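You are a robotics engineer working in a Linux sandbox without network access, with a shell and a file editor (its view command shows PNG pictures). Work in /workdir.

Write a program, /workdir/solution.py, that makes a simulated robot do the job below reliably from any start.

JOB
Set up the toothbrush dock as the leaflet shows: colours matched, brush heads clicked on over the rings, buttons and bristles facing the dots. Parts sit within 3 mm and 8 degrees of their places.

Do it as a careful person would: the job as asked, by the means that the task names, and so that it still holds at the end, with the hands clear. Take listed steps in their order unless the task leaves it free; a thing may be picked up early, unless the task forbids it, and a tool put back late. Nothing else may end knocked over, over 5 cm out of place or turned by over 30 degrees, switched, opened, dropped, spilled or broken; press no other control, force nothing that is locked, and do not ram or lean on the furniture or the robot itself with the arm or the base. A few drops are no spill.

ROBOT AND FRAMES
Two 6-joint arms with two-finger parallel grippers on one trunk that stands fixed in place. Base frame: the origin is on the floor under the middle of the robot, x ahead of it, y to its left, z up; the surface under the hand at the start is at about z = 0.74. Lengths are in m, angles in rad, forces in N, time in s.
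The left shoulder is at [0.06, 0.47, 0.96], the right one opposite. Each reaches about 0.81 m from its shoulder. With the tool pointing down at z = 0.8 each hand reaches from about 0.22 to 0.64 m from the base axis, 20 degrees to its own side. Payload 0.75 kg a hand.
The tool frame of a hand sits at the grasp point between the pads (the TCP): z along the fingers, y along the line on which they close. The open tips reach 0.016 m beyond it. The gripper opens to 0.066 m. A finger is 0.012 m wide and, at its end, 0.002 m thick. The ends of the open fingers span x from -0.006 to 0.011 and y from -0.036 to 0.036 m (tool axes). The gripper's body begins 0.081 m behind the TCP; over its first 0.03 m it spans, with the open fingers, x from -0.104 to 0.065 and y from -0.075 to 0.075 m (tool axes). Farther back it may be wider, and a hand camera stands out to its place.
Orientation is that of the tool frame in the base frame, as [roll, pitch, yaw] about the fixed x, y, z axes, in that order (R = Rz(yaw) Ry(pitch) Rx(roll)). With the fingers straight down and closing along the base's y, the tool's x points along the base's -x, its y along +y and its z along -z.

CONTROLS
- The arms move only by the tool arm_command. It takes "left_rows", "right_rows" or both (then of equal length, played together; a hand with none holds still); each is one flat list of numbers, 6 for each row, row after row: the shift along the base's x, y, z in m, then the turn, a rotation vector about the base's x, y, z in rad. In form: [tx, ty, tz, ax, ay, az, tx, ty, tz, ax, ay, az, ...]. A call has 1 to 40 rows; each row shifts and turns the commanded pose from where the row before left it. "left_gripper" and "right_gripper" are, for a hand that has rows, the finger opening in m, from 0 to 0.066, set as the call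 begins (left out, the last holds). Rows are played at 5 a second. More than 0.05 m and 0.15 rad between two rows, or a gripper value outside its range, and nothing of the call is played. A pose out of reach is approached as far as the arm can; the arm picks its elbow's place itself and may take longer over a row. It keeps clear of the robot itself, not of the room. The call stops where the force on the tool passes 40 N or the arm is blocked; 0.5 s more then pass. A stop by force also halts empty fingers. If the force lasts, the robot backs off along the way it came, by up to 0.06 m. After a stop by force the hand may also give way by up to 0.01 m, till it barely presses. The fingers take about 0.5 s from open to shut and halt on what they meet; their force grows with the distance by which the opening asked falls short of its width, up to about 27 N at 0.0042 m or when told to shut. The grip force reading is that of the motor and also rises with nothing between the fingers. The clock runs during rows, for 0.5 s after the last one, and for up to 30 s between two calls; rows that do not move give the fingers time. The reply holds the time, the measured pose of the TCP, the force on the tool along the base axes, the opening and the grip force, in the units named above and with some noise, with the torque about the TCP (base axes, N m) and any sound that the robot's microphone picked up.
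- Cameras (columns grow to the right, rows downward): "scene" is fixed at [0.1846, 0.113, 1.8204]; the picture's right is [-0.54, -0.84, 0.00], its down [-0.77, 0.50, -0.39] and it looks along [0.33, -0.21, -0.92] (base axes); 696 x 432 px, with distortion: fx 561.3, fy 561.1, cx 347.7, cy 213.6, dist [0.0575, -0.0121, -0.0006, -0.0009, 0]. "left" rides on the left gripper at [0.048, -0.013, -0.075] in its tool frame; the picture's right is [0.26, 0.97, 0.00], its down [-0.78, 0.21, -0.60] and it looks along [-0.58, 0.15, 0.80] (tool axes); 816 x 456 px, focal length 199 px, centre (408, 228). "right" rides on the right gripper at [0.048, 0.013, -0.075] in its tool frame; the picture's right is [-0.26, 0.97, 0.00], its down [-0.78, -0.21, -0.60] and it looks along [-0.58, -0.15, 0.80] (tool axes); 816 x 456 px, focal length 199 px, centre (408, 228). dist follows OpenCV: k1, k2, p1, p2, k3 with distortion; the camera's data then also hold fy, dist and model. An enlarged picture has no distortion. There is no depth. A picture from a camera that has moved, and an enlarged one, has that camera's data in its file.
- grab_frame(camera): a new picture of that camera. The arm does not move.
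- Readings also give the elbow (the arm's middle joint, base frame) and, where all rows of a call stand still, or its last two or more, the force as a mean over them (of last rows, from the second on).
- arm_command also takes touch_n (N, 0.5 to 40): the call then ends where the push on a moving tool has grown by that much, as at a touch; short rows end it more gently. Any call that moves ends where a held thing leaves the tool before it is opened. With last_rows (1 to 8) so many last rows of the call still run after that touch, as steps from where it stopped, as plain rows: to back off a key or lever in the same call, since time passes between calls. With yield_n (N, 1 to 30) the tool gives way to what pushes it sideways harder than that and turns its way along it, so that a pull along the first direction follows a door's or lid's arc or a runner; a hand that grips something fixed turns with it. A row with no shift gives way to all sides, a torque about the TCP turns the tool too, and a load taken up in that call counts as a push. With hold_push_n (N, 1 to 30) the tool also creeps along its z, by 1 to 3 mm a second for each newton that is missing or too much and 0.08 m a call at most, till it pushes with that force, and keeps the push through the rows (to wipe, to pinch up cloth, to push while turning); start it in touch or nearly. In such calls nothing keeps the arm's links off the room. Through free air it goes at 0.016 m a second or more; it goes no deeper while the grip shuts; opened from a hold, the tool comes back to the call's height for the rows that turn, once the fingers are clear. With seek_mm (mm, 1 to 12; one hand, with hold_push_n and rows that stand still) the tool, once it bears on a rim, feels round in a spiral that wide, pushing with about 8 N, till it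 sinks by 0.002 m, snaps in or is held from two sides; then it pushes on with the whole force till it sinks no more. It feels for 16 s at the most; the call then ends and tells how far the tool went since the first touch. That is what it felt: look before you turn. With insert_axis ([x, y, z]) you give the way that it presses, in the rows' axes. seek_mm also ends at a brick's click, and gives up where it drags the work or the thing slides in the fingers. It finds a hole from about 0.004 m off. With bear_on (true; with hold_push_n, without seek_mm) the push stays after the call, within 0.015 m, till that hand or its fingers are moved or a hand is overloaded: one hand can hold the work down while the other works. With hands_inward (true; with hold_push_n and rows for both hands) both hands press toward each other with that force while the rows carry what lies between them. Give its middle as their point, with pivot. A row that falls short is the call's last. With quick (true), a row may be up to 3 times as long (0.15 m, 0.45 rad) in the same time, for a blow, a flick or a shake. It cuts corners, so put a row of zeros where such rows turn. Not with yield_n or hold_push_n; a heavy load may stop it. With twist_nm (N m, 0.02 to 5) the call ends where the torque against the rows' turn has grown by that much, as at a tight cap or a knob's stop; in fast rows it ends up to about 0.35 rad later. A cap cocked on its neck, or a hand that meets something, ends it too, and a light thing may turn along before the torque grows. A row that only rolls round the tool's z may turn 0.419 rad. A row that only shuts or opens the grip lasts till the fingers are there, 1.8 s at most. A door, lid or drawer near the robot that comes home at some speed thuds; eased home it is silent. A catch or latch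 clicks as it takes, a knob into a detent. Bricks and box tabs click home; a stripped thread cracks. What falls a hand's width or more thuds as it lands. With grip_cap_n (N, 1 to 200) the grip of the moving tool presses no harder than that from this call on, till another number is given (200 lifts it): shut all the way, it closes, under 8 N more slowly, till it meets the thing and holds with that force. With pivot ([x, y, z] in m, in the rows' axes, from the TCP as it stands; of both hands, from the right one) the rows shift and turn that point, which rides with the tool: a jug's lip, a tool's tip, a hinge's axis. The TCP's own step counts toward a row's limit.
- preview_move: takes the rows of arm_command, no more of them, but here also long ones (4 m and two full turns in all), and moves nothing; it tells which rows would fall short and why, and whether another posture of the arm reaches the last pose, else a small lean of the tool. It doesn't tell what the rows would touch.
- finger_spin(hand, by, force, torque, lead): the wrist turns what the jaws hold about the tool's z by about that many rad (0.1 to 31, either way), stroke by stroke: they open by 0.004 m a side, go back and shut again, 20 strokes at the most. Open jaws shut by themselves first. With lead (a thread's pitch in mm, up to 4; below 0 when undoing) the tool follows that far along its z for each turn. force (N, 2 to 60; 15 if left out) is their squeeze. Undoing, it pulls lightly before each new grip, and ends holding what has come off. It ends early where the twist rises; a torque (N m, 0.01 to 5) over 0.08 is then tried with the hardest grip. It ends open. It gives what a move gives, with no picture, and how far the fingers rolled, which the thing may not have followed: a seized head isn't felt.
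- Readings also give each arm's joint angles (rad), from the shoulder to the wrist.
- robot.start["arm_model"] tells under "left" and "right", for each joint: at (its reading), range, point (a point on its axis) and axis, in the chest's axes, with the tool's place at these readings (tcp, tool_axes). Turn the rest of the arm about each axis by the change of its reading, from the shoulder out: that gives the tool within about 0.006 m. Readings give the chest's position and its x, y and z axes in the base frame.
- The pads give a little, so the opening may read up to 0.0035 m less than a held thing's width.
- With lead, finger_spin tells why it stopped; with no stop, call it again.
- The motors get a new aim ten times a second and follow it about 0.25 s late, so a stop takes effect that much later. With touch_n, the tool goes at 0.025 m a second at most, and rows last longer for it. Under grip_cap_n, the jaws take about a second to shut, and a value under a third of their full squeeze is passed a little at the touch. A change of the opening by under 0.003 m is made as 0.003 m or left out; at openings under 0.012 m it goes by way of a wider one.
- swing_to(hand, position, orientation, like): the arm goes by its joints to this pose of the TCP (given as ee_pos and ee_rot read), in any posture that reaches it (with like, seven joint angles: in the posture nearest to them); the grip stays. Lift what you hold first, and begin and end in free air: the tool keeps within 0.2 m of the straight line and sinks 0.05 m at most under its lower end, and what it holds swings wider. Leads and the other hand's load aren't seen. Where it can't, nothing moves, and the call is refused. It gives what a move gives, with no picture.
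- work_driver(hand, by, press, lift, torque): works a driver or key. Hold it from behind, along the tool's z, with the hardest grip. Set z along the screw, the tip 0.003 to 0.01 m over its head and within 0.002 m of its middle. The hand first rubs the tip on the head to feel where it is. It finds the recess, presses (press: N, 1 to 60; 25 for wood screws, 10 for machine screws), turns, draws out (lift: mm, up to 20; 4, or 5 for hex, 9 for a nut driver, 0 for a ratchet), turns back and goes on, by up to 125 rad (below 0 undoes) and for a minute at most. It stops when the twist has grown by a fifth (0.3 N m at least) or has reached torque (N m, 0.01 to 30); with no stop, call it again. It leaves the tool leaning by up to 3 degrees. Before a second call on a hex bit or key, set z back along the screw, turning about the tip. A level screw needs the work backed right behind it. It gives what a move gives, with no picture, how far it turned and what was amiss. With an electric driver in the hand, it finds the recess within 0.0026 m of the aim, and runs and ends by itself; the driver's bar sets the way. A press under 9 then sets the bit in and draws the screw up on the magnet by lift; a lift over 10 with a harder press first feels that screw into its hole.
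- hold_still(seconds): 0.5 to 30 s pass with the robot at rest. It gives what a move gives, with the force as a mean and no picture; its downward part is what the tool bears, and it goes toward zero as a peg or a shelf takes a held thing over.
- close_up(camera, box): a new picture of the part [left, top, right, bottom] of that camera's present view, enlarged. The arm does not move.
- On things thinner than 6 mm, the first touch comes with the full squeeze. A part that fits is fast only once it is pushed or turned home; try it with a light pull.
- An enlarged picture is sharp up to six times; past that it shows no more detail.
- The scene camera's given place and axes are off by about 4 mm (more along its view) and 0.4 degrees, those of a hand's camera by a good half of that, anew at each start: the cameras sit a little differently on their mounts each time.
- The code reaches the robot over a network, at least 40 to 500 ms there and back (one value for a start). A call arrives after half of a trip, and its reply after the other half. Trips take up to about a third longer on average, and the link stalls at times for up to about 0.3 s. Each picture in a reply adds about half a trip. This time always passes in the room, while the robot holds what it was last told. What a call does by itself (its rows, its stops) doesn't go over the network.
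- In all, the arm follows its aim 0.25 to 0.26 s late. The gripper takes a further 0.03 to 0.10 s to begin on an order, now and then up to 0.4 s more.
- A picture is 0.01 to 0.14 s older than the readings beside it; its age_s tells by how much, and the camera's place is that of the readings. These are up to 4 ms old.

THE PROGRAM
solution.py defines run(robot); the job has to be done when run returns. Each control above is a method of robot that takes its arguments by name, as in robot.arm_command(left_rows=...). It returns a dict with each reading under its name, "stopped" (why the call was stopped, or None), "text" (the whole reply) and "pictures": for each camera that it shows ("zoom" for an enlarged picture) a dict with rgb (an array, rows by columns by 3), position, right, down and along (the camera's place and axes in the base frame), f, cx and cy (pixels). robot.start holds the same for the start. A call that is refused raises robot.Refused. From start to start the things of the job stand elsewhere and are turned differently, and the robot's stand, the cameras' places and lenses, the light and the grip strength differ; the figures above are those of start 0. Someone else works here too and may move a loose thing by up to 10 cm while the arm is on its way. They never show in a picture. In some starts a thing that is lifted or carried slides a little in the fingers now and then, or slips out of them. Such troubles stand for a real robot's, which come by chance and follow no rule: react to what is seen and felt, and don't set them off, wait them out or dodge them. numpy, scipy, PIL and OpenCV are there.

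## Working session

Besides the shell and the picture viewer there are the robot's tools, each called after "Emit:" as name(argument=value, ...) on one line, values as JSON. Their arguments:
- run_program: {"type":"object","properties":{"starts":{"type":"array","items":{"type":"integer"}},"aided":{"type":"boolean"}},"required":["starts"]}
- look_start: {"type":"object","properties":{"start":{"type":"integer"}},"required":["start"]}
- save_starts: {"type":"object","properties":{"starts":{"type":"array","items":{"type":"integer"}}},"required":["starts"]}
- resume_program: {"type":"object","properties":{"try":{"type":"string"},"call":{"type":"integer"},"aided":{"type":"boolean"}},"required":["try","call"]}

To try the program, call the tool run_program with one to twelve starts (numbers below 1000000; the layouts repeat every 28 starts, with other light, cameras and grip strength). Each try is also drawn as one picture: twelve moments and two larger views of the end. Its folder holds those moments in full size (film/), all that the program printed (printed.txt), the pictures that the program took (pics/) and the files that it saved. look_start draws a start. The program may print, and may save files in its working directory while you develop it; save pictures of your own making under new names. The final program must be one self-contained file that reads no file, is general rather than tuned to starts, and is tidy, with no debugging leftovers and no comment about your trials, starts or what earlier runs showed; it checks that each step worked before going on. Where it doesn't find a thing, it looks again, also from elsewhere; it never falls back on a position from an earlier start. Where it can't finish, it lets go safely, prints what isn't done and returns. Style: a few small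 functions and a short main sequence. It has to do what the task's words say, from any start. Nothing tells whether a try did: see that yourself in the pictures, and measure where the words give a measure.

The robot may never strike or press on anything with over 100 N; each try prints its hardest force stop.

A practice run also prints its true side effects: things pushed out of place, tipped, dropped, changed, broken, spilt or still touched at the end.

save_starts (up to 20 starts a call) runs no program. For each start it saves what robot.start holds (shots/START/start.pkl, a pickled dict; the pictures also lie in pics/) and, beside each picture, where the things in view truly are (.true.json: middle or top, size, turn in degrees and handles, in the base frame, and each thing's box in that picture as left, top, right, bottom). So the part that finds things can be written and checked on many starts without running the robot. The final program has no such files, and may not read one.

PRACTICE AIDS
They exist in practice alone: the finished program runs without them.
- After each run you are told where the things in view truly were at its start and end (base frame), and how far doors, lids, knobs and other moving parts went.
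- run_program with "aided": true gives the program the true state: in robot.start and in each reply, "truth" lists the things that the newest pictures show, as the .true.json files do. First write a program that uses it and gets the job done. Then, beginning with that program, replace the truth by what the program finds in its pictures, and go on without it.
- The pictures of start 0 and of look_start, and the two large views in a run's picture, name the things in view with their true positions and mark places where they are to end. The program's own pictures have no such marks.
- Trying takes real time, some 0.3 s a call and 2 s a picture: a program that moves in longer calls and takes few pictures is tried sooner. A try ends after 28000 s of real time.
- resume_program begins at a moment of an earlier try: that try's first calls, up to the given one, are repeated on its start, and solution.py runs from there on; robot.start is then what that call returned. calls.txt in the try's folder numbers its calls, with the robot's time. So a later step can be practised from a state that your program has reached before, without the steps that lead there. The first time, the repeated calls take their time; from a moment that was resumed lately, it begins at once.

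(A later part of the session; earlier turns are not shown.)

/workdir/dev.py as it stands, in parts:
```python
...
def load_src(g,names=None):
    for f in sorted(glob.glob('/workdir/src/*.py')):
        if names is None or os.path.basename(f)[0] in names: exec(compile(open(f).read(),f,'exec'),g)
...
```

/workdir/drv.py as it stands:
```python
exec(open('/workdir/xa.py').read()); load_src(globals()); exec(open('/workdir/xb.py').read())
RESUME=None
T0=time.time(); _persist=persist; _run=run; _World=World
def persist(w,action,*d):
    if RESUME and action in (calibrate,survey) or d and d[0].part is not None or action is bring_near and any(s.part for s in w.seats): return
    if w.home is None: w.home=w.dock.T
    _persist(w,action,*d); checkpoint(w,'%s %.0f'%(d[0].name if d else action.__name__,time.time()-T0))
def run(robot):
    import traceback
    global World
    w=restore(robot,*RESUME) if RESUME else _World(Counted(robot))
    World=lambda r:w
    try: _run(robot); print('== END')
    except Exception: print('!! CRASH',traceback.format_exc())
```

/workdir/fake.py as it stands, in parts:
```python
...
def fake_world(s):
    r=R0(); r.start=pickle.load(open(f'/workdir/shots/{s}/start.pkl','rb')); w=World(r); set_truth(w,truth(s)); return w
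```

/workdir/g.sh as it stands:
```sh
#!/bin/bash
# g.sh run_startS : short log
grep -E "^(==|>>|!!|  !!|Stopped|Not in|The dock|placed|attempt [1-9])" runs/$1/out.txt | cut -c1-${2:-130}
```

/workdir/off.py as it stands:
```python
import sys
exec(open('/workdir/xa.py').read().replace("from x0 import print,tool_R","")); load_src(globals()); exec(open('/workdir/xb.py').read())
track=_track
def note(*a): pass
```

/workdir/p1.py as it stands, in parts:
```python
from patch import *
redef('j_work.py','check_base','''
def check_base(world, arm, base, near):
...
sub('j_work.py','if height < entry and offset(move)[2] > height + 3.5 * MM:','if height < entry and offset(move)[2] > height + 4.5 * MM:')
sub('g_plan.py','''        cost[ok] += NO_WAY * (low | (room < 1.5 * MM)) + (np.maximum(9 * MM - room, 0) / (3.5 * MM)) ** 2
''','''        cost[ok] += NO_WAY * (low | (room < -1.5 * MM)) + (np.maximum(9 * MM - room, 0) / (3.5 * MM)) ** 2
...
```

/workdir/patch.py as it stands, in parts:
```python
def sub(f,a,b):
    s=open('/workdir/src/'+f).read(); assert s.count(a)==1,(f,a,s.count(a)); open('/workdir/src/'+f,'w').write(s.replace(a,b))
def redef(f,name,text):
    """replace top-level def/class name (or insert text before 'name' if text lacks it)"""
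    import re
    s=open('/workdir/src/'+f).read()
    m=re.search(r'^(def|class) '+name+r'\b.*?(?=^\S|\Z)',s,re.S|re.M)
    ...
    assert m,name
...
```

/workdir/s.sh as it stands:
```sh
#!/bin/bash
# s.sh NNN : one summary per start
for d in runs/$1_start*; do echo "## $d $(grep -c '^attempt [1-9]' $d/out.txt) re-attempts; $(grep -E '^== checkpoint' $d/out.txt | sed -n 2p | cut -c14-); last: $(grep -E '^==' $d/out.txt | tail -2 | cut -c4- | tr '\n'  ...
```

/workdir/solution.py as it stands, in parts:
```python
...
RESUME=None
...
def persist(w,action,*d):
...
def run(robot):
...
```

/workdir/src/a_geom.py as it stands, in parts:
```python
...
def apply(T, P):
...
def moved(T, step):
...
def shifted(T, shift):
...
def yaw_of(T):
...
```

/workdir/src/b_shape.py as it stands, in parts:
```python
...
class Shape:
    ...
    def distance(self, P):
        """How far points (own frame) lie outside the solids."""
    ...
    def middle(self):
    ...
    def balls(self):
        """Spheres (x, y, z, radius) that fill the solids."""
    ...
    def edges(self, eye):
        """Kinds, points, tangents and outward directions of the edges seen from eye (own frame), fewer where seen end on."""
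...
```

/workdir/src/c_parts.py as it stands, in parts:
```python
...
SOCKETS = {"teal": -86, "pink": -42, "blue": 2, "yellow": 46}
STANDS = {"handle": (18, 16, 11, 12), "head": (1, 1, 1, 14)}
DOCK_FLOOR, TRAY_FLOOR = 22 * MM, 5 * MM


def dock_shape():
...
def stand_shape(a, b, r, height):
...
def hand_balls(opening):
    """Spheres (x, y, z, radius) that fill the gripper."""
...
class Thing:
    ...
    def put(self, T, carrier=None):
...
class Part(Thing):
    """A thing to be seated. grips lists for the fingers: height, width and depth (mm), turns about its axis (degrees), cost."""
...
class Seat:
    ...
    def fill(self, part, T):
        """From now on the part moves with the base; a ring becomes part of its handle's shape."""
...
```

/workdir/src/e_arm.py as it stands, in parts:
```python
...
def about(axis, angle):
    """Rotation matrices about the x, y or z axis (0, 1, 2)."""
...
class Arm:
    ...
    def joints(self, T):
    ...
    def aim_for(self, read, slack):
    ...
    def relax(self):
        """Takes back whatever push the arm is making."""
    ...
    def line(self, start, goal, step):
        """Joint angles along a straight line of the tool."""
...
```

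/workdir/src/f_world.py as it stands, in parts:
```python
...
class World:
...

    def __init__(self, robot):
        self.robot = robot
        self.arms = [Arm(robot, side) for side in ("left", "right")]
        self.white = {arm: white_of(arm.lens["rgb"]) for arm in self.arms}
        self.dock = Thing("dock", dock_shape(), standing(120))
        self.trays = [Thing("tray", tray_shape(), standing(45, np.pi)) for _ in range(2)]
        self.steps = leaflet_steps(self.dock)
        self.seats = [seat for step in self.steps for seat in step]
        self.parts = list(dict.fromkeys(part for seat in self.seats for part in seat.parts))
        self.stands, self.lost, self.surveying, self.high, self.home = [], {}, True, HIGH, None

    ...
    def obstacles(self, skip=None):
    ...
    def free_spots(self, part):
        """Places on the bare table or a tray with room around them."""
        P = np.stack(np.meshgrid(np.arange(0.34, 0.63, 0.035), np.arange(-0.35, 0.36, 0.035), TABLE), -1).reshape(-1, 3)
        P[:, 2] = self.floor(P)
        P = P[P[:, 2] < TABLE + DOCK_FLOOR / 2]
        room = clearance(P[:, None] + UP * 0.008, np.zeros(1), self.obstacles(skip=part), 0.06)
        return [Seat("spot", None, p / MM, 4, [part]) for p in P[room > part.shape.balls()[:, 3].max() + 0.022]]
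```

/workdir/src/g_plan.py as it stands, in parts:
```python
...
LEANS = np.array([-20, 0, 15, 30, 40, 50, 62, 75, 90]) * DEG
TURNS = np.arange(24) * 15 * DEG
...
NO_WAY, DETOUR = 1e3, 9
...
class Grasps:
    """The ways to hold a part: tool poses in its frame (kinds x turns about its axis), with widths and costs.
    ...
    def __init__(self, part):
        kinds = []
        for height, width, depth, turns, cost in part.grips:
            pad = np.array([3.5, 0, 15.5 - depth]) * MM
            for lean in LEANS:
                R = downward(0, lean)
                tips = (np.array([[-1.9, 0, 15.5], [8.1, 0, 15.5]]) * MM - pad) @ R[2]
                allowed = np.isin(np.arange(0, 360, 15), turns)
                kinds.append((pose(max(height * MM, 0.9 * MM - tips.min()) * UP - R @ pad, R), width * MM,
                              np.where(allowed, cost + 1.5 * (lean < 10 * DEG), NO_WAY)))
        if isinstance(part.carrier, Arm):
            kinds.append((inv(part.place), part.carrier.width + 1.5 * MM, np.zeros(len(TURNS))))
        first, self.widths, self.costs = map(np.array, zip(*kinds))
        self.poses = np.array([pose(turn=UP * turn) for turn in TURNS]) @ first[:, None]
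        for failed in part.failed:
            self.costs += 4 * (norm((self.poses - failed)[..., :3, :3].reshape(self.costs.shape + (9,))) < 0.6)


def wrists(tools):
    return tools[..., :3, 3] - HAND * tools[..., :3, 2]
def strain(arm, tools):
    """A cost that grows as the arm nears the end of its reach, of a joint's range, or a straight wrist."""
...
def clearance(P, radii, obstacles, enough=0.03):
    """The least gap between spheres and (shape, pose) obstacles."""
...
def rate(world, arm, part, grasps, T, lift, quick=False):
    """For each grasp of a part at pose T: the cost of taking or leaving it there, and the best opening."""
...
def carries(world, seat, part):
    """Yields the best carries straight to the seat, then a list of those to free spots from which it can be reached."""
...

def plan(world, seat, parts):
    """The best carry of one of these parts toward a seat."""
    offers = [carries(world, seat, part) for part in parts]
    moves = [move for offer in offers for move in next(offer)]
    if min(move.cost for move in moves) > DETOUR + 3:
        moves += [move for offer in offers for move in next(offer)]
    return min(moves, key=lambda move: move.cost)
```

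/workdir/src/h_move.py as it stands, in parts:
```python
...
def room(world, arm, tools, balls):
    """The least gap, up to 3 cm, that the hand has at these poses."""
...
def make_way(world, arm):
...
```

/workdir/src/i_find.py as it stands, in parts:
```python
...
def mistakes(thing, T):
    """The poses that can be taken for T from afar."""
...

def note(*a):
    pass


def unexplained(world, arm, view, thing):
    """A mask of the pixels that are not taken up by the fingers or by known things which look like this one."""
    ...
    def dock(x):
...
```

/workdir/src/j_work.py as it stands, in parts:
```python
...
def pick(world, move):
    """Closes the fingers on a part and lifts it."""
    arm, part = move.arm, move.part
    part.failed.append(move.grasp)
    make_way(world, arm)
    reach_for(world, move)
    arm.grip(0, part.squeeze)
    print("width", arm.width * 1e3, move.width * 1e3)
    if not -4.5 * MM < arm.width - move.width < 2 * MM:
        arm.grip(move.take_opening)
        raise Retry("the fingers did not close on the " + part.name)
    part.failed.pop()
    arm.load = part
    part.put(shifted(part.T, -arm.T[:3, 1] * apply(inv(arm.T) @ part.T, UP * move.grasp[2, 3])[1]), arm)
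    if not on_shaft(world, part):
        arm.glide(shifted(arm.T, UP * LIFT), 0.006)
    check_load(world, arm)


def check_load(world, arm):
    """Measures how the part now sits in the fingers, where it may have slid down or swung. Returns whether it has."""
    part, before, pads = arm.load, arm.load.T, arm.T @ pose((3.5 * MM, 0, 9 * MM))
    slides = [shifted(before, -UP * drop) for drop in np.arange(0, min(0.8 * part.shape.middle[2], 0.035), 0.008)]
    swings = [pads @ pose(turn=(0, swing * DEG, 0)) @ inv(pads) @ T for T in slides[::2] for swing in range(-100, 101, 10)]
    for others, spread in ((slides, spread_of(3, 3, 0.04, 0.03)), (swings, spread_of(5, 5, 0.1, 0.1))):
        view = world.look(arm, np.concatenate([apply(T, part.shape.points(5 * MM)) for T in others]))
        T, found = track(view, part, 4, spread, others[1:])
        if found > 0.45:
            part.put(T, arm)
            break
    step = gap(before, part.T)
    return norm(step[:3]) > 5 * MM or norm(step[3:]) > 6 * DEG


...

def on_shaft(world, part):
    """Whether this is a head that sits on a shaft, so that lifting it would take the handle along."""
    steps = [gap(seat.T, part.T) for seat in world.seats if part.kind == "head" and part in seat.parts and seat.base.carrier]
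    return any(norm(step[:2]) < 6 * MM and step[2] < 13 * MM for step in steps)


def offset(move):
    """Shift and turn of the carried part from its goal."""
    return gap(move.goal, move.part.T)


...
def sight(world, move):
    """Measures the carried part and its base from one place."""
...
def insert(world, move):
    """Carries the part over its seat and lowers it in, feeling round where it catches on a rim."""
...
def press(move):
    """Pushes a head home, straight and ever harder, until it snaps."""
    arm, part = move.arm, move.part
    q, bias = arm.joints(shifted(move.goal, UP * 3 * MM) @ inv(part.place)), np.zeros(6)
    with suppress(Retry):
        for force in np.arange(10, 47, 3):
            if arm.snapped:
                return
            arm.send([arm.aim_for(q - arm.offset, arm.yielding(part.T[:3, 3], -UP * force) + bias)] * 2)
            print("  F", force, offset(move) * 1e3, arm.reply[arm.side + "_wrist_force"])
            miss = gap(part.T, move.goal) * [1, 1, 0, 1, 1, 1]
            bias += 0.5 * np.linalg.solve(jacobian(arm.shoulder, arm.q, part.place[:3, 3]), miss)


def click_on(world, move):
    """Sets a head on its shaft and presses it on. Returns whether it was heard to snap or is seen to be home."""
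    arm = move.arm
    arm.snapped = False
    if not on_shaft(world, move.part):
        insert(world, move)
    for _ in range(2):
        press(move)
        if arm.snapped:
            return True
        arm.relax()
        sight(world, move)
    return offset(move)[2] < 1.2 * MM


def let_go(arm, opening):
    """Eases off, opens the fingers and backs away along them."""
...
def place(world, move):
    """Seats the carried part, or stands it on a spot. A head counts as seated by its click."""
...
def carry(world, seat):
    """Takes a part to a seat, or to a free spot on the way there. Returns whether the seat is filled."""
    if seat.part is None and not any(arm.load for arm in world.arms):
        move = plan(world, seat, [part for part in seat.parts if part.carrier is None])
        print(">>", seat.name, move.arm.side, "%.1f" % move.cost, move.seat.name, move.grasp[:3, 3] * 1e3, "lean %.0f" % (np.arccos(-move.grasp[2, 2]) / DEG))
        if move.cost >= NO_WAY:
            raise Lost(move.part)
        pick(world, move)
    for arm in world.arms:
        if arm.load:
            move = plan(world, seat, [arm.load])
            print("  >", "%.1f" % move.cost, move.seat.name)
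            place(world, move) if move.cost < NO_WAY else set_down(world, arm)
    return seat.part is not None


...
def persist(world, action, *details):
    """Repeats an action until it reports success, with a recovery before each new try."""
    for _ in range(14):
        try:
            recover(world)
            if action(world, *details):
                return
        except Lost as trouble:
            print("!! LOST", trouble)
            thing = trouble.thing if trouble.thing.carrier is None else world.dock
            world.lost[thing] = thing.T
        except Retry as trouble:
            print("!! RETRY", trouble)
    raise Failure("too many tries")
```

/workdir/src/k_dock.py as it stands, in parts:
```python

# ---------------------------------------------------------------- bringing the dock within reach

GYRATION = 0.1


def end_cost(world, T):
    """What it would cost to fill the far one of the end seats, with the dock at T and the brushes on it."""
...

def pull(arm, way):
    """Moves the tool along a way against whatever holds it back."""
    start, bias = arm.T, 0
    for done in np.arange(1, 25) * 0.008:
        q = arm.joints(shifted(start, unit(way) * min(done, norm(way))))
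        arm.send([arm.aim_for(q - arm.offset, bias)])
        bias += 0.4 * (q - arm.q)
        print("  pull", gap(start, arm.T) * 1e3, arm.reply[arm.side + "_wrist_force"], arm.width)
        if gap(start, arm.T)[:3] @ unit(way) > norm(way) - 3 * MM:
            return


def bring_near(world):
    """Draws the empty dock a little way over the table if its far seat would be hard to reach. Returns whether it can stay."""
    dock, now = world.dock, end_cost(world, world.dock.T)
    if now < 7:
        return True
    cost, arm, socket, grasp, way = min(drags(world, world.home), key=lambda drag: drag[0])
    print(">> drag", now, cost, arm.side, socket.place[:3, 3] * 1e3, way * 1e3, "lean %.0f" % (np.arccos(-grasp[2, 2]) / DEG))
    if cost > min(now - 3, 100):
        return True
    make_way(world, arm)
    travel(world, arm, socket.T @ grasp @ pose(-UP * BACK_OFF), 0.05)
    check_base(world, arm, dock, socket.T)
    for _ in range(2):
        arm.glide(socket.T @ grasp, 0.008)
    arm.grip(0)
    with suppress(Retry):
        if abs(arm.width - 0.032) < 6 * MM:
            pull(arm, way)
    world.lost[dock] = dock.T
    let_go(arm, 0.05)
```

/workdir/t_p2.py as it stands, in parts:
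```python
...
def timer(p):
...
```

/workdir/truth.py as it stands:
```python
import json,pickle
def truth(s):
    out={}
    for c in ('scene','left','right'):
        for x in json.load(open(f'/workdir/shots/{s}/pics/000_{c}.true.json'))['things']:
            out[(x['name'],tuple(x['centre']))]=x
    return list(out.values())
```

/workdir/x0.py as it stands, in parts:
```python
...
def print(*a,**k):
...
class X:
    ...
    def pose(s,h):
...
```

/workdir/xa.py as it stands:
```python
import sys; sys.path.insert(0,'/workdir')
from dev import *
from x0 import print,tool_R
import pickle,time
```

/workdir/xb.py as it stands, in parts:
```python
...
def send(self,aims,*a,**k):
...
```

```bash
cd /workdir && cat t_dr.py; cat fake.py | head -50
```

```text
exec(open('/workdir/off.py').read())
from builtins import print
for s in map(int,sys.argv[1:]):
    w=fake_world(s); t=time.time(); c=end_cost(w,w.dock.T)
    print(s,'now %.1f'%c,end=' ')
    if c>6:
        for d in sorted(drags(w,w.dock.T),key=lambda d:d[0])[:2]: print('| %.1f %s hook %.0f way'%(d[0],d[1].side,d[2].place[0,3]*1e3),d[4][:2]*1e3,"lean %.0f" % (np.arccos(-d[3][2, 2]) / DEG),end=' ')
    print('%.0fs'%(time.time()-t),flush=True)
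from truth import truth
class R0: pass
def set_truth(w,things):
    heads=sorted([t for t in things if t['name']=='brush head'],key=lambda t:-t['centre'][1])
    def P(t,h):
        if t['tilt']>45: return pose(t['centre'],about(2,t['yaw']*DEG)@about(1,np.pi/2))@pose((0,0,-h/2))
        T=upright([*t['centre'][:2],t['foot_top_z'][0]],t['yaw']*DEG); return T
    for t in things:
        n=t['name']
        if n=='toothbrush dock': w.dock.put(P(t,0))
        for p in w.parts:
            if p.name in (n.replace('toothbrush ','').replace('marker ',''),n.split()[-1]) and p.name!='head': p.put(P(t,max(t['size'])))
    K=lambda k:[p for p in w.parts if p.kind==k]
    for p,t in zip(K('head'),heads): p.put(P(t,0)@pose((0,.002,0)))
    H=K('handle'); w.trays[0].put(upright([*np.mean([h.T[:2,3] for h in H],0),TABLE],yaw_of(H[0].T))@pose((0,-.04,0)))
    H=K('head'); w.trays[1].put(upright([*np.mean([h.T[:2,3] for h in H],0),TABLE],yaw_of(H[0].T))@pose((0,-.005,0)))
    w.surveying=False
def fake_world(s):
    r=R0(); r.start=pickle.load(open(f'/workdir/shots/{s}/start.pkl','rb')); w=World(r); set_truth(w,truth(s)); return w
```

```bash
cd /workdir && cat > t_dr2.py <<'E'
exec(open('/workdir/off.py').read())
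from builtins import print
outline = np.array([(x, y, 8) for x in range(-140, 141, 14) for y in (-36, 36)]) * MM
for s in map(int,sys.argv[1:]):
    w=fake_world(s); H=w.dock.T; c=end_cost(w,H)
    print(s,'now %.1f'%c,'dock',H[:2,3]*1e3,'%.0f'%(yaw_of(H)/DEG))
    for d in (.032,.04):
      for turn in (0,-12,12):
        r=[]
        for a in np.arange(90,271,22.5):
            T=moved(H,np.r_[d*about(2,a*DEG)[:,0],UP*turn*DEG])
            free=clearance(apply(T,outline),np.full(len(outline),8*MM),w.obstacles(skip=w.dock))
            r.append('%5.1f%s'%(min(end_cost(w,T),99),'*' if free<.008 else ' '))
        print('   ',d,'%3d'%turn,' '.join(r),flush=True)
E
(python3 t_dr2.py 8 12 17 > v/d1.txt &) ; python3 t_dr2.py 18 26 > v/d2.txt; sleep 25; cat v/d1.txt v/d2.txt
```

```text
8 now 1000.0 dock [495.  61.] 3
    0.032   0  14.6*  12.4*  11.9   20.2   12.0   13.0    4.7   99.0   99.0 
    0.032 -12  99.0*  99.0*  99.0*   6.0*   5.6*   5.5    5.4    5.6    5.9 
    0.032  12  11.4*   4.3*   3.2*   4.4*   3.6    4.1    3.0    3.9   12.9 
    0.04   0  13.7*  11.9*  56.7*  56.5   57.5   12.3    4.4   99.0   99.0 
    0.04 -12  99.0*  99.0*  99.0*   5.9*   5.5*   5.1    5.1    5.4    5.7 
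    0.04  12   6.7*   3.3*   3.6*   4.1*   4.9    4.1    2.5    4.1    3.9 
12 now 8.0 dock [554. -98.] 49
    0.032   0   2.3    1.9    1.7    1.7    1.9    2.6    4.1   99.0   99.0 
    0.032 -12  42.0   62.4    5.3    5.0    4.7   35.6   99.0   99.0   99.0 
    0.032  12   1.1    0.9    0.8    0.8    1.0    1.5    1.6    2.1    4.6 
    0.04   0   3.4    1.6    1.5    1.5    1.7    2.2    3.9   99.0   99.0 
    0.04 -12  99.0    4.8    4.1    4.2    4.5    5.3   99.0   99.0   99.0 
    0.04  12   1.0    0.7    0.6    0.6    0.8    1.2    1.6    2.5    5.5 
17 now 52.5 dock [454. -63.] -175
    0.032   0  52.9   52.6    7.0    6.1    5.9    5.8    5.8    6.0    6.6 
    0.032 -12   5.9    5.6    4.0    3.6    3.4    3.3    3.4    3.6    4.0 
    0.032  12   6.0    6.3    5.1    5.1    5.8    6.1    7.1    7.9   99.0 
    0.04   0  53.0    8.2    6.7    6.0    5.7    5.6    5.7    5.9    6.3 
    0.04 -12   6.0    5.6    3.9    3.5    3.3    3.2    3.2    3.4    3.8 
    0.04  12   5.9    4.8    4.0    4.0    4.9    5.9    7.0    8.1   53.3 
18 now 1000.0 dock [542.  32.] -2
    0.032   0  99.0   99.0   99.0   99.0   99.0   99.0   99.0   99.0   99.0 
    0.032 -12  99.0*  99.0*  99.0*   6.7    5.9    5.7    5.7    5.9    6.8 
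    0.032  12  99.0   99.0   99.0   99.0   99.0   99.0   99.0   99.0   99.0 
    0.04   0  99.0*  99.0*  99.0   99.0   99.0   99.0   99.0   99.0   99.0 
    0.04 -12  99.0*  99.0*  99.0*   6.5    5.6    5.4    5.5    5.7    6.5 
    0.04  12  99.0   99.0    5.5    6.2    5.8   99.0   99.0   99.0   99.0 
26 now 1000.0 dock [497.  52.] -6
    0.032   0  76.3   99.0   33.4    6.8    5.8    5.6    5.6    5.8    6.8 
    0.032 -12   6.9*   5.8*   4.9*   3.0    2.1    1.9    1.9    2.1    2.9 
    0.032  12   4.1    3.8    3.6    3.5    3.6    3.8    4.3    5.6   99.0 
    0.04   0  99.0   99.0   99.0    5.7    5.6    5.4    5.4    5.5    6.0 
    0.04 -12  99.0*   5.9*   4.8*   2.5    1.9    1.7    1.7    1.9    2.4 
    0.04  12   4.0    3.6    3.4    3.3    3.5    3.7    4.1    5.6   99.0 
```

```bash
cd /workdir && python3 - <<'E'
from patch import *
# neck grip
sub('g_plan.py','''        if isinstance(part.carrier, Arm):
            kinds.append((inv(part.place), part.carrier.width + 1.5 * MM, np.zeros(len(TURNS))))
        first, self.widths, self.costs = map(np.array, zip(*kinds))
        self.poses = np.array([pose(turn=UP * turn) for turn in TURNS]) @ first[:, None]
''','''        if isinstance(part.carrier, Arm):
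            kinds.append((inv(part.place), part.carrier.width + 1.5 * MM, np.zeros(len(TURNS))))
        first, self.widths, self.costs = map(np.array, zip(*kinds))
        self.poses = np.array([pose(turn=UP * turn) for turn in TURNS]) @ first[:, None]
        for k in range(len(part.grips) * len(LEANS)):
            behind_pads = np.array([ball for ball in hand_balls(self.widths[k]) if ball[2] < -5 * MM])
            gaps = part.shape.distance(np.array([apply(G, behind_pads[:, :3]) for G in self.poses[k]])) - behind_pads[:, 3]
            self.costs[k] += NO_WAY * (gaps.min(1) < 0)
''')
sub('c_parts.py','''DOCK_FLOOR, TRAY_FLOOR = 22 * MM, 5 * MM
''','''DOCK_FLOOR, TRAY_FLOOR = 22 * MM, 5 * MM
NECK_GRIPS = [(40, 9, 6.5, range(0, 360, 15), 0)]
''')
sub('j_work.py','''    part.failed.append(move.grasp)
    make_way(world, arm)
''','''    part.failed.append(move.grasp)
    arm.snapped = False
    make_way(world, arm)
''')
sub('j_work.py','np.arange(0, min(0.8 * part.shape.middle[2], 0.035), 0.008)]','np.arange(0, min(0.8 * part.shape.middle[2], 0.035), 0.008)]\n    slides += [shifted(before, UP * 0.008)] * on_shaft(world, part)')
sub('j_work.py','''            if arm.snapped:
                return
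            arm.send''','''            if arm.snapped or offset(move)[2] < -4 * MM:
                return
            arm.send''')
sub('j_work.py','until it snaps."""','until it snaps or the fingers slide."""')
redef('j_work.py','click_on','''
def click_on(world, move):
    """Sets a head on its shaft and presses it on. Returns whether it was heard to snap, or is home after a firm second press.

    If not, it is taken by its neck next time, where the fingers bear on its shoulder."""
    arm, part = move.arm, move.part
    if not on_shaft(world, part):
        insert(world, move)
    press(move)
    if arm.snapped or part.grips is not NECK_GRIPS:
        part.grips = NECK_GRIPS
        return arm.snapped
    arm.relax()
    sight(world, move)
    return offset(move)[2] < 1.2 * MM
''')
sub('j_work.py','''        move = plan(world, seat, [part for part in seat.parts if part.carrier is None])
''','''        loose = [part for part in seat.parts if part.carrier is None]
        move = plan(world, seat, [part for part in loose if on_shaft(world, part)] or loose)
''')
# drag
s=open('src/k_dock.py').read().replace('GYRATION = 0.1\n\n\n','').replace('within reach\n\ndef','within reach\n\ndef'); open('src/k_dock.py','w').write(s)
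redef('k_dock.py','dragged','''
def nearer_places(world):
    """Yields costs and poses for the dock, a little way from where it first stood, to which it can slide freely."""
    outline, now = np.array([(x, y, 8) for x in range(-140, 141, 14) for y in (-36, 36)]) * MM, world.dock.T

    def free(T):
        return clearance(apply(T, outline), np.full(len(outline), 8 * MM), world.obstacles(skip=world.dock), 0.01)

    for angle in np.arange(90, 271, 30) * DEG:
        for turn in (-15, 0, 15):
            step = gap(now, moved(world.home, np.r_[0.035 * about(2, angle)[:, 0], UP * turn * DEG]))
            way = [moved(now, step * share) for share in (0.3, 0.55, 0.8, 1)]
            if min(free(T) for T in way) > free(now) - MM:
                yield np.mean([min(end_cost(world, T), 60) for T in way[2:]]), way[-1]
''')
redef('k_dock.py','drags','''
def drags(world):
    """Yields the ways to drag the dock by one of its middle sockets: cost, arm, socket, grasp, and the hand's last pose."""
    places = list(nearer_places(world))
    for x in sorted(SOCKETS.values(), key=abs)[:3]:
        socket = Part("socket", stand_shape(17, 15, 11, 19), (), [(13, 39, 8, (0, 15, 30, 150, 165, 180, 195, 210, 330, 345), 0)])
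        socket.put(world.dock.T @ pose((x * MM, 6 * MM, DOCK_FLOOR)), world.dock)
        grasps = Grasps(socket)
        for arm in world.arms:
            take = rate(world, arm, socket, grasps, socket.T, 0)[0] + grasps.costs + abs(x) / 10
            for cost, T in places:
                costs = take + strain(arm, T @ socket.place @ grasps.poses)
                grasp = grasps.poses.reshape(-1, 4, 4)[costs.argmin()]
                yield cost + 0.2 * costs.min(), arm, socket, grasp, T @ socket.place @ grasp
''')
redef('k_dock.py','pull','''
def pull(arm, goal):
    """Moves the tool to a pose against whatever holds it back."""
    bias = 0
    for q in [*arm.line(arm.T, goal, 0.007), arm.joints(goal)]:
        arm.send([arm.aim_for(q - arm.offset, bias)])
        bias += 0.4 * (q - arm.q)
        print("  pull", gap(goal, arm.T) * 1e3, arm.reply[arm.side + "_wrist_force"], arm.width)
''')
sub('k_dock.py','''    cost, arm, socket, grasp, way = min(drags(world, world.home), key=lambda drag: drag[0])
    print(">> drag", now, cost, arm.side, socket.place[:3, 3] * 1e3, way * 1e3, "lean %.0f" % (np.arccos(-grasp[2, 2]) / DEG))
    if cost > min(now - 3, 100):
        return True
''','''    cost, arm, socket, grasp, goal = min(drags(world), key=lambda drag: drag[0], default=[NO_WAY] * 5)
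    if cost > min(now - 3, 55):
        return True
    print(">> drag", now, cost, arm.side, socket.place[:3, 3] * 1e3, gap(socket.T @ grasp, goal) * 1e3, "lean %.0f" % (np.arccos(-grasp[2, 2]) / DEG))
''')
sub('k_dock.py','pull(arm, way)','pull(arm, goal)')
sub('k_dock.py','''    world.lost[dock] = dock.T
''','''    world.lost[dock] = arm.T @ inv(socket.place @ grasp)
''')
E
head -12 src/k_dock.py
cat > t_dr.py <<'E'
exec(open('/workdir/off.py').read())
from builtins import print
for s in map(int,sys.argv[1:]):
    w=fake_world(s); w.home=w.dock.T; t=time.time(); c=end_cost(w,w.dock.T)
    print(s,'now %.1f'%c,end=' ')
    if c>6:
        for d in sorted(drags(w),key=lambda d:d[0])[:2]: print('| %.1f %s hook %.0f way'%(d[0],d[1].side,d[2].place[0,3]*1e3),gap(d[2].T@d[3],d[4])[[0,1,5]]*1e3,"lean %.0f" % (np.arccos(-d[3][2, 2]) / DEG),end=' ')
    print('%.0fs'%(time.time()-t),flush=True)
E
cat > t_neck.py <<'E'
exec(open('/workdir/off.py').read())
from builtins import print
for s in range(28):
    w=fake_world(s); out=''
    for st in w.steps[:2]:
        for seat in st: seat.fill(seat.parts[0],seat.T)
    heads=w.steps[2][0].parts
    for k,seat in enumerate(w.steps[2]): seat.fill(heads[k],seat.T)
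    for k,seat in enumerate(w.steps[2]):
        h=heads[k]; h.put(shifted(seat.T,UP*4*MM)); h.grips=NECK_GRIPS; seat.part=None
        m=min(next(carries(w,seat,h)),key=lambda m:m.cost); seat.fill(h,seat.T)
        out+=' | %5.1f %s L%2.0f t%4.0f'%(m.cost,m.arm.side[0],np.arccos(-m.grasp[2,2])/DEG,np.arctan2(-m.grasp[0,1],m.grasp[1,1])/DEG)
    print('%2d'%s,out,flush=True)
E
(python3 t_dr.py 8 12 17 18 26 > v/d1.txt 2>&1 &) ; python3 t_neck.py; sleep 20; cat v/d1.txt
```

```text
# ---------------------------------------------------------------- bringing the dock within reach

def end_cost(world, T):
    """What it would cost to fill the far one of the end seats, with the dock at T and the brushes on it."""
    brushes, now = Thing("brushes", brushes_shape()), world.dock.T
    brushes.put(T)
    world.stands.append(brushes)
    world.dock.put(T)
    seat = max(world.steps[-1], key=lambda seat: seat.T[0, 3])
    part = seat.parts[0]
 0  |   1.1 r L30 t -45 |   2.6 r L30 t -90 |   4.7 l L50 t-105 |   3.1 l L50 t-105
 1  |   1.2 l L30 t -60 |   1.6 r L15 t  90 |   1.9 r L15 t  90 |   2.3 r L30 t  90
 2  |   0.9 r L30 t  75 |   1.3 r L30 t  90 |   1.4 r L30 t  90 |   1.7 r L30 t  90
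 3  |   0.9 l L30 t -60 |   1.5 r L15 t  90 |   1.6 r L15 t  90 |   1.9 r L30 t  90
 4  |   2.8 l L40 t  90 |   2.3 l L40 t  90 |   1.8 l L30 t  90 |   1.0 l L30 t 105
 5  |   2.7 r L30 t -90 |   1.8 r L30 t -90 |   1.6 r L15 t -90 |   0.9 r L30 t-120
 6  |   2.3 l L40 t  75 |   4.4 l L50 t  90 |   4.1 r L40 t  90 |   1.3 r L15 t 105
 7  |   1.1 l L30 t -75 |   1.2 l L30 t -90 |   1.2 l L30 t -90 |   1.3 l L30 t -90
 8  |   0.9 l L30 t -60 |   1.6 l L15 t -90 |   1.9 l L30 t -90 |   3.4 l L40 t -90
 9  |   0.9 l L30 t -75 |   1.7 r L15 t  90 |   2.2 l L40 t -90 |   3.5 l L40 t -90
10  |   2.0 l L40 t  75 |   5.1 l L50 t  90 |   5.9 r L50 t  90 |   1.5 r L30 t 105
11  |   1.4 r L15 t -75 |   1.7 r L15 t  90 |   1.4 l L30 t -90 |   0.9 l L30 t-105
12  |   1.3 r L30 t -45 |   5.0 r L30 t -75 |   7.5 l L62 t -90 |   7.1 l L62 t-105
13  |   1.5 r L30 t  90 |   1.4 r L30 t  90 |   1.3 r L30 t  90 |   0.9 r L30 t 105
14  |   1.3 r L15 t  75 |   1.7 r L15 t  90 |   1.9 l L40 t -90 |   2.0 l L40 t -90
15  |   1.4 r L15 t  75 |   3.7 l L50 t -90 |   4.4 l L50 t -90 |   7.1 l L62 t -90
16  |   1.3 r L30 t  90 |   1.2 r L30 t  90 |   1.2 r L30 t  90 |   1.1 r L30 t 105
17  |   5.8 r L40 t-105 |   2.3 r L30 t -90 |   1.7 r L15 t -90 |   0.9 r L30 t-135
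18  |   0.9 l L30 t -45 |   3.2 l L40 t -90 |   5.9 l L40 t -75 |   7.8 l L62 t -75
19  |   4.6 r L50 t  90 |   2.8 r L40 t  90 |   2.1 r L30 t  90 |   1.0 r L30 t 105
20  |   1.1 r L30 t -75 |   1.2 r L30 t -90 |   1.2 r L30 t -90 |   1.0 r L30 t-105
21  |   3.1 r L50 t -60 |   1.9 l L15 t -90 |   1.7 l L15 t -90 |   0.9 l L30 t-135
22  |   0.9 l L30 t -60 |   1.6 r L30 t  90 |   1.7 r L30 t  90 |   3.2 r L40 t  90
23  |   1.8 r L30 t  90 |   1.5 r L15 t  90 |   1.5 r L15 t  90 |   1.0 r L30 t 105
24  |   1.1 r L30 t -45 |   1.7 r L15 t  90 |   1.7 r L15 t -90 |   0.9 l L30 t-120
25  |   0.9 l L30 t -60 |   1.6 l L15 t -90 |   1.9 l L30 t -90 |   3.1 l L40 t -90
26  |   0.9 l L30 t -45 |   2.0 l L30 t -90 |   2.9 l L30 t -90 |   6.0 l L40 t -75
27  |   1.1 l L30 t  75 |   1.2 l L30 t  90 |   1.3 l L30 t  90 |   1.4 r L15 t-105
8 now 1000.0 | 3.5 left hook 2 way [-31.9 -17.5 261.8] lean 30 | 3.5 left hook 2 way [-19.1 -30.3 261.8] lean 30 4s
12 now 8.0 | 1.2 right hook 2 way [-31.5  16.4 261.8] lean 30 | 1.2 right hook 2 way [-18.6  29.2 261.8] lean 30 4s
17 now 52.5 | 3.7 right hook 2 way [ -31.9  -17.3 -261.8] lean 15 | 3.7 right hook 2 way [ -36.6    0.2 -261.8] lean 15 5s
18 now 1000.0 | 6.1 left hook 2 way [ -28.8  -17.7 -261.8] lean 40 | 6.5 left hook 2 way [ -33.4   -0.2 -261.8] lean 40 3s
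26 now 1000.0 | 2.3 left hook 2 way [ -28.9  -18.2 -261.8] lean 30 | 2.4 left hook 2 way [ -16.1  -31.  -261.8] lean 30 6s
```

```bash
cd /workdir && python3 - <<'E'
from patch import *
sub('g_plan.py','''    if min(move.cost for move in moves) > DETOUR + 3:''','''    if min(move.cost for move in moves) > DETOUR + 3 and not on_shaft(world, parts[0]):''')
s=open('src/j_work.py').read(); a=s.index('def on_shaft'); b=s.index('def offset(move)'); t=s[a:b]
open('src/j_work.py','w').write(s[:a]+s[b:])
sub('g_plan.py','def plan(world, seat, parts):',t+'def plan(world, seat, parts):')
E
sed "s/^RESUME=None/RESUME=('031_start36',610)/" drv.py > solution.py; head -3 solution.py; python3 t_plan.py 0 2>&1 | tail -15
```

```text
exec(open('/workdir/xa.py').read()); load_src(globals()); exec(open('/workdir/xb.py').read())
RESUME=('031_start36',610)
T0=time.time(); _persist=persist; _run=run; _World=World
0 l10r0 l10r0 l10r0 l10r0 | r2 r2 r5 r2 | r6 r5 r4 r2 | r10l1 l16r1 | 83s
```

Emit:
resume_program(try="031_start36", call=610, aided=true)

```text
start 36: the program ran to its end; ended at 1183 s after 183 calls; force stops 0; side effects: none; picture: runs/032_start36/film.png
truly, at the start (base frame, m): toothbrush dock middle [0.495, 0.061, 0.761], turned 3.0 degrees; teal toothbrush handle middle [0.458, 0.301, 0.82], turned -86.0 degrees; teal marker ring middle [0.384, -0.39, 0.749], turned -178.0 degrees; pink toothbrush handle middle [0.536, 0.196, 0.82], turned -86.0 degrees; pink marker ring middle [0.312, -0.385, 0.744], turned 7.0 degrees; blue toothbrush handle middle [0.466, 0.191, 0.82], turned -86.0 degrees; blue marker ring middle [0.529, -0.236, 0.744], turned 110.0 degrees; yellow toothbrush handle middle [0.528, 0.306, 0.82], turned -86.0 degrees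; yellow marker ring middle [0.428, -0.431, 0.749], turned 37.0 degrees; rinse beaker middle [0.569, -0.407, 0.786], turned -47.0 degrees; sand timer middle [0.429, 0.258, 0.785], turned 30.0 degrees; brush head middle [0.472, -0.305, 0.785], turned -91.0 degrees; brush head middle [0.471, -0.349, 0.785], turned -91.0 degrees; brush head middle [0.471, -0.393, 0.785], turned -91.0 degrees; brush head middle [0.47, -0.437, 0.785], turned -91.0 degrees; brush head tray middle [0.468, -0.371, 0.749], turned -91.0 degrees
truly, at the end (base frame, m): toothbrush dock middle [0.467, 0.023, 0.761], turned 8.0 degrees; teal toothbrush handle middle [0.381, 0.018, 0.837], turned 7.0 degrees; teal marker ring middle [0.381, 0.018, 0.891], turned -34.0 degrees; pink toothbrush handle middle [0.424, 0.024, 0.837], turned 8.0 degrees; pink marker ring middle [0.424, 0.024, 0.891], turned -60.0 degrees; blue toothbrush handle middle [0.468, 0.03, 0.837], turned 7.0 degrees; blue marker ring middle [0.468, 0.03, 0.891], turned -165.0 degrees; yellow toothbrush handle middle [0.511, 0.035, 0.837], turned 7.0 degrees; yellow marker ring middle [0.511, 0.035, 0.891], turned 18.0 degrees; rinse beaker middle [0.576, 0.038, 0.803], turned -25.0 degrees; sand timer middle [0.341, 0.013, 0.802], turned -40.0 degrees; brush head middle [0.512, 0.033, 0.935], turned 8.0 degrees; brush head middle [0.468, 0.028, 0.935], turned 12.0 degrees; brush head middle [0.424, 0.022, 0.935], turned 3.0 degrees; brush head middle [0.381, 0.016, 0.935], turned 6.0 degrees; brush head tray middle [0.469, -0.37, 0.749], turned -91.0 degrees
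```

```bash
cd /workdir && sed -n '1,/checkpoint/p' runs/032_start36/out.txt | grep -v "^  h " | cut -c1-150 | tail -62
```

```text
  t003 c616 head 0.87 [ 0.   0.  -0.   4.3  3.7 -6.4] z2.5 TRUE [0.8 8.3 2.3] dyaw 1.2 tilt 0
  t004 c618 head 0.87 [-0.1  0.5  0.8 -5.7 -5.3 -2.5] z1.9 TRUE [1.1 7.5 1.5] dyaw 1.4 tilt 0
pick miss [-0.3  1.6  1.3]
pick miss [-1.4  0.   0.2]
pick miss [-2.6 -0.1 -1.1]
pick miss [-1.5 -0.5 -0.9]
pick miss [-1.5 -0.6 -1.1]
width 12.5 14.0
  t005 c626 head 0.87 [-1.   0.3  0.5  0.7  3.   3.1] z1.6 TRUE [1.6 8.1 1.1] dyaw 1.4 tilt 1
  > 2.0 teal brush head
  t006 c628 head 0.85 [ 0.1  0.1 -0.   2.6 -0.1  3.2] z1.6 TRUE [-3.3  3.8  1.1] dyaw 1.4 tilt 0
turn [44 48 27 41 43 59 56 74 80 77 69 58 50 52 51 44 42]
  t007 c629 head no 0/0/0 col 0.55 z3.4 at [382.3  11.3 932.6] yaw 7 tilt 0 lead 0 TRUE [-3.2  3.9  0.4] dyaw 1.4 tilt 0
  t008 c630 head 0.84 [ 0.  -0.   0.  -0.2 -0.6  2.7] z1.6 TRUE [-3.1  3.8  0.8] dyaw 1.3 tilt 0
  t009 c631 teal handle 0.62 [-0.1  0.3 -1.7 -3.4  1.1 -4.2] z3.3 TRUE [-2.   6.1  0.7] dyaw -1.1 tilt 0
  t010 c634 head 0.86 [-0.  -0.   0.  -0.1  1.1  0.6] z1.6 TRUE [-2.5  3.3  1.2] dyaw 1.5 tilt 1
  t011 c635 teal handle 0.56 [-0.2 -0.1 -0.8 -1.9  2.2 -4.2] z3.1 TRUE [-1.9  6.1  1.5] dyaw -1.1 tilt 0
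  t012 c645 head 0.89 [-0.  -0.  -0.   0.1  1.7  3.9] z1.3 TRUE [-3.   3.8  0.8] dyaw 0.7 tilt 0
  t013 c646 teal handle 0.68 [-0.6 -0.7  1.  -8.  -1.  -5.5] z2.7 TRUE [-2.2  7.2  0.5] dyaw -1.0 tilt 1
attempt 0 head [ 0.7  0.8  5.8 18.1 -4.4 -1.8]
  F 10 [ 0.6 -1.4  5.5  6.9 -5.1 -2.1] [-1.8, -4.2, 2.6]
  F 13 [ 0.3 -1.4  5.5 -2.3 -1.6  0.2] [-2.9, -5.6, 6.2]
  F 16 [-0.2 -1.4  4.7 -4.5  0.5  0.1] [-2.5, -4.4, 8.9]
  F 19 [-0.6 -0.8  4.6 -1.8  3.3 -0.8] [1.0, 1.0, 11.3]
  F 22 [ 0.3 -0.2  4.   0.4  1.2 -0.7] [1.5, 1.4, 14.4]
  F 25 [ 0.6 -0.5  3.4 -3.8  1.2 -0.6] [-2.2, -5.8, 15.0]
  F 28 [ 1.1  0.   2.3 -1.6 -0.9 -0.4] [-0.1, -3.6, 16.6]
  F 31 [ 0.2 -0.8  1.2 -4.6  3.3 -1.2] [-1.0, -3.7, 18.0]
  F 34 [ 0.1 -0.5 -0.6 -2.4  2.6 -0.6] [3.3, 4.5, 20.6]
  F 37 [ 0.  -0.6 -1.  -2.4  2.5 -2.6] [2.2, 1.0, 21.9]
  F 40 [ -0.7  -2.1  -4.4 -10.2   7.6  -0.2] [-1.3, -3.8, 20.8]
  t014 c661 teal handle 0.67 [ 0.1 -0.5  0.5  4.   6.3  0.5] z3.5 TRUE [-1.8  7.   0. ] dyaw -0.4 tilt 0
  t015 c662 head 0.73 [ 1.4  1.2  0.4  8.2  3.8 13.8] z2.8 TRUE [-4.   3.2  2.6] dyaw 0.9 tilt 0
placed head teal brush head 0.73 [ 1.4  1.2  0.4  8.2  3.8 13.8]
!! RETRY the head did not click on
>> teal brush head left 0.9 teal brush head [-0.7  1.3 49.5] lean 30
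  t016 c665 head 0.71 [-0.1 -2.1  1.2 19.6  2.2  9. ] z4.1 TRUE [-4.   6.1  1.3] dyaw 0.3 tilt 0
  t017 c667 head 0.71 [ -0.2   0.2   0.9 -10.3  -7.8   4.3] z3.1 TRUE [-3.5  5.5  0.5] dyaw 0.1 tilt 0
  t018 c669 head 0.77 [ 0.1  0.2  0.1 -1.6  0.2 -1.1] z2.9 TRUE [-3.6  5.2  0.4] dyaw 0.1 tilt 0
  t019 c671 head 0.72 [-0.3  0.2  0.3 -0.8 -1.   3.8] z2.5 TRUE [-3.2  5.   0.1] dyaw -0.1 tilt 0
pick miss [-1.4  1.6 -1.1]
pick miss [-1.   1.2 -0.9]
pick miss [-0.2 -0.5 -0.3]
width 7.8 9.000000000000002
  t020 c675 head 0.76 [  1.   -1.7  -2.  -28.3   3.    1.4] z1.8 TRUE [-3.9  6.1  2.2] dyaw -1.1 tilt 2
  > 0.8 teal brush head
  F 10 [ 0.9  0.6  1.2  1.3 -0.9  8.6] [-0.7, 1.6, 5.2]
  F 13 [0.4 0.6 1.2 2.6 1.8 0.7] [1.5, -0.2, 7.8]
  F 16 [ 1.1 -0.2  1.1 -1.6 -2.4  1.4] [1.9, -2.1, 12.4]
  F 19 [ 1.  -0.   1.1 -1.1 -3.2 -0.1] [3.8, -3.5, 14.7]
  F 22 [ 0.3  0.8  1.3  0.5 -2.  -0.2] [4.9, -5.1, 17.9]
  F 25 [ 0.   0.9  1.3  0.5 -2.  -0.2] [1.5, -2.0, 17.6]
  F 28 [-0.4  1.3  1.1  1.   0.5 -1.1] [0.9, -0.1, 18.0]
  F 31 [-0.5  1.5  1.2  1.8  1.1 -1.1] [2.2, -1.2, 21.1]
  F 34 [-1.   1.8  1.2  5.   3.6 -1.3] [-1.1, 3.5, 20.1]
  F 37 [-1.   1.7  1.1  5.   3.6 -1.3] [1.8, -0.3, 23.5]
  !! c686 left ['heard: snap'] None
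  F 40 [-1.1  1.4 -2.2  6.4  6.7 -2.1] [1.4, -0.7, 25.6]
  t021 c690 teal handle 0.71 [ 0.3  1.9 -0.2 10.3  0.  -0.1] z2.9 TRUE [-2.2  5.9  0.2] dyaw 0.7 tilt 0
  t022 c691 head 0.75 [ 0.6 -1.1 -1.4  8.3 28.4  5.8] z3.1 TRUE [-3.6  5.4  0.6] dyaw -0.7 tilt 2
placed head teal brush head 0.75 [ 0.6 -1.1 -1.4  8.3 28.4  5.8]
== checkpoint 691 teal brush head 942
```

```bash
cd /workdir && python3 - <<'E'
from patch import *
sub('j_work.py','np.arange(10, 47, 3)','np.arange(10, 50, 3)')
sub('f_world.py','''P[room > part.shape.balls()[:, 3].max() + 0.022]]''','''P[room >= min(part.shape.balls()[:, 3].max() + 0.022, room.max())]]''')
sub('j_work.py','''        except Lost as trouble:
            print("!! LOST", trouble)
            thing = trouble.thing if trouble.thing.carrier is None else world.dock
            world.lost[thing] = thing.T
        except Retry as trouble:
            print("!! RETRY", trouble)
''','''        except (Retry, world.robot.Refused) as trouble:
            print("Trying again:", trouble)
            if isinstance(trouble, Lost):
                thing = trouble.thing if trouble.thing.carrier is None else world.dock
                world.lost[thing] = thing.T
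''')
E
cat > build.py <<'E'
import glob,re,ast,sys
HEAD='''"""Sets up the toothbrush dock: handles, rings, brush heads, then beaker and timer.

Parts are found and measured by fitting their outlines to the hand cameras' pictures. Every carry is
planned from those measurements, corrected by sight on the way, and checked before the next one begins.
"""
'''
out=''
for f in sorted(glob.glob('/workdir/src/*.py')):
    s=open(f).read()
    if 'z_main' not in f:
        s=''.join(l for l in s.splitlines(True) if not re.match(r'\s*(print\((?!"Trying again)|note\()',l))
    s=s.replace('def note(*a):\n    pass\n\n\n','')
    out+=s
out=HEAD+out
tree=ast.parse(out)
names=[n.id for n in ast.walk(tree) if isinstance(n,ast.Name) and isinstance(n.ctx,ast.Load)]+[n.attr for n in ast.walk(tree) if isinstance(n,ast.Attribute) and isinstance(n.ctx,ast.Load)]
for n in ast.walk(tree):
    if isinstance(n,(ast.FunctionDef,ast.ClassDef)) and n.name not in names and n.name not in('run','__init__'): print('unused def',n.name)
    if isinstance(n,ast.Attribute) and isinstance(n.ctx,ast.Store) and n.attr not in names: print('unused attr',n.attr)
    if isinstance(n,ast.FunctionDef):
        loc={m.id for m in ast.walk(n) if isinstance(m,ast.Name) and isinstance(m.ctx,ast.Load)}
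        for v in {m.id for m in ast.walk(n) if isinstance(m,ast.Name) and isinstance(m.ctx,ast.Store)}|{a.arg for a in n.args.args}:
            if v not in loc and v not in('_','self'): print('unused local',n.name,v)
for n in tree.body:
    if isinstance(n,ast.Assign):
        for m in ast.walk(n):
            if isinstance(m,ast.Name) and isinstance(m.ctx,ast.Store) and m.id not in names: print('unused const',m.id)
open('/workdir/final.py','w').write(out); print(len(out.splitlines()),'lines; longest',max(map(len,out.splitlines())))
E
python3 build.py; sed -i 's/(==|>>|!!|  !!|/(==|>>|!!|  !!|Trying|/' g.sh; sed -i 's/"^(!!|  !!|>> drag)"/"^(!!|Trying|  !!.*stopped|  !!.*thud|>> drag)"/' s.sh; cp drv.py solution.py
```

```text
unused local proposals score
unused local calibrate miss
1827 lines; longest 150
```

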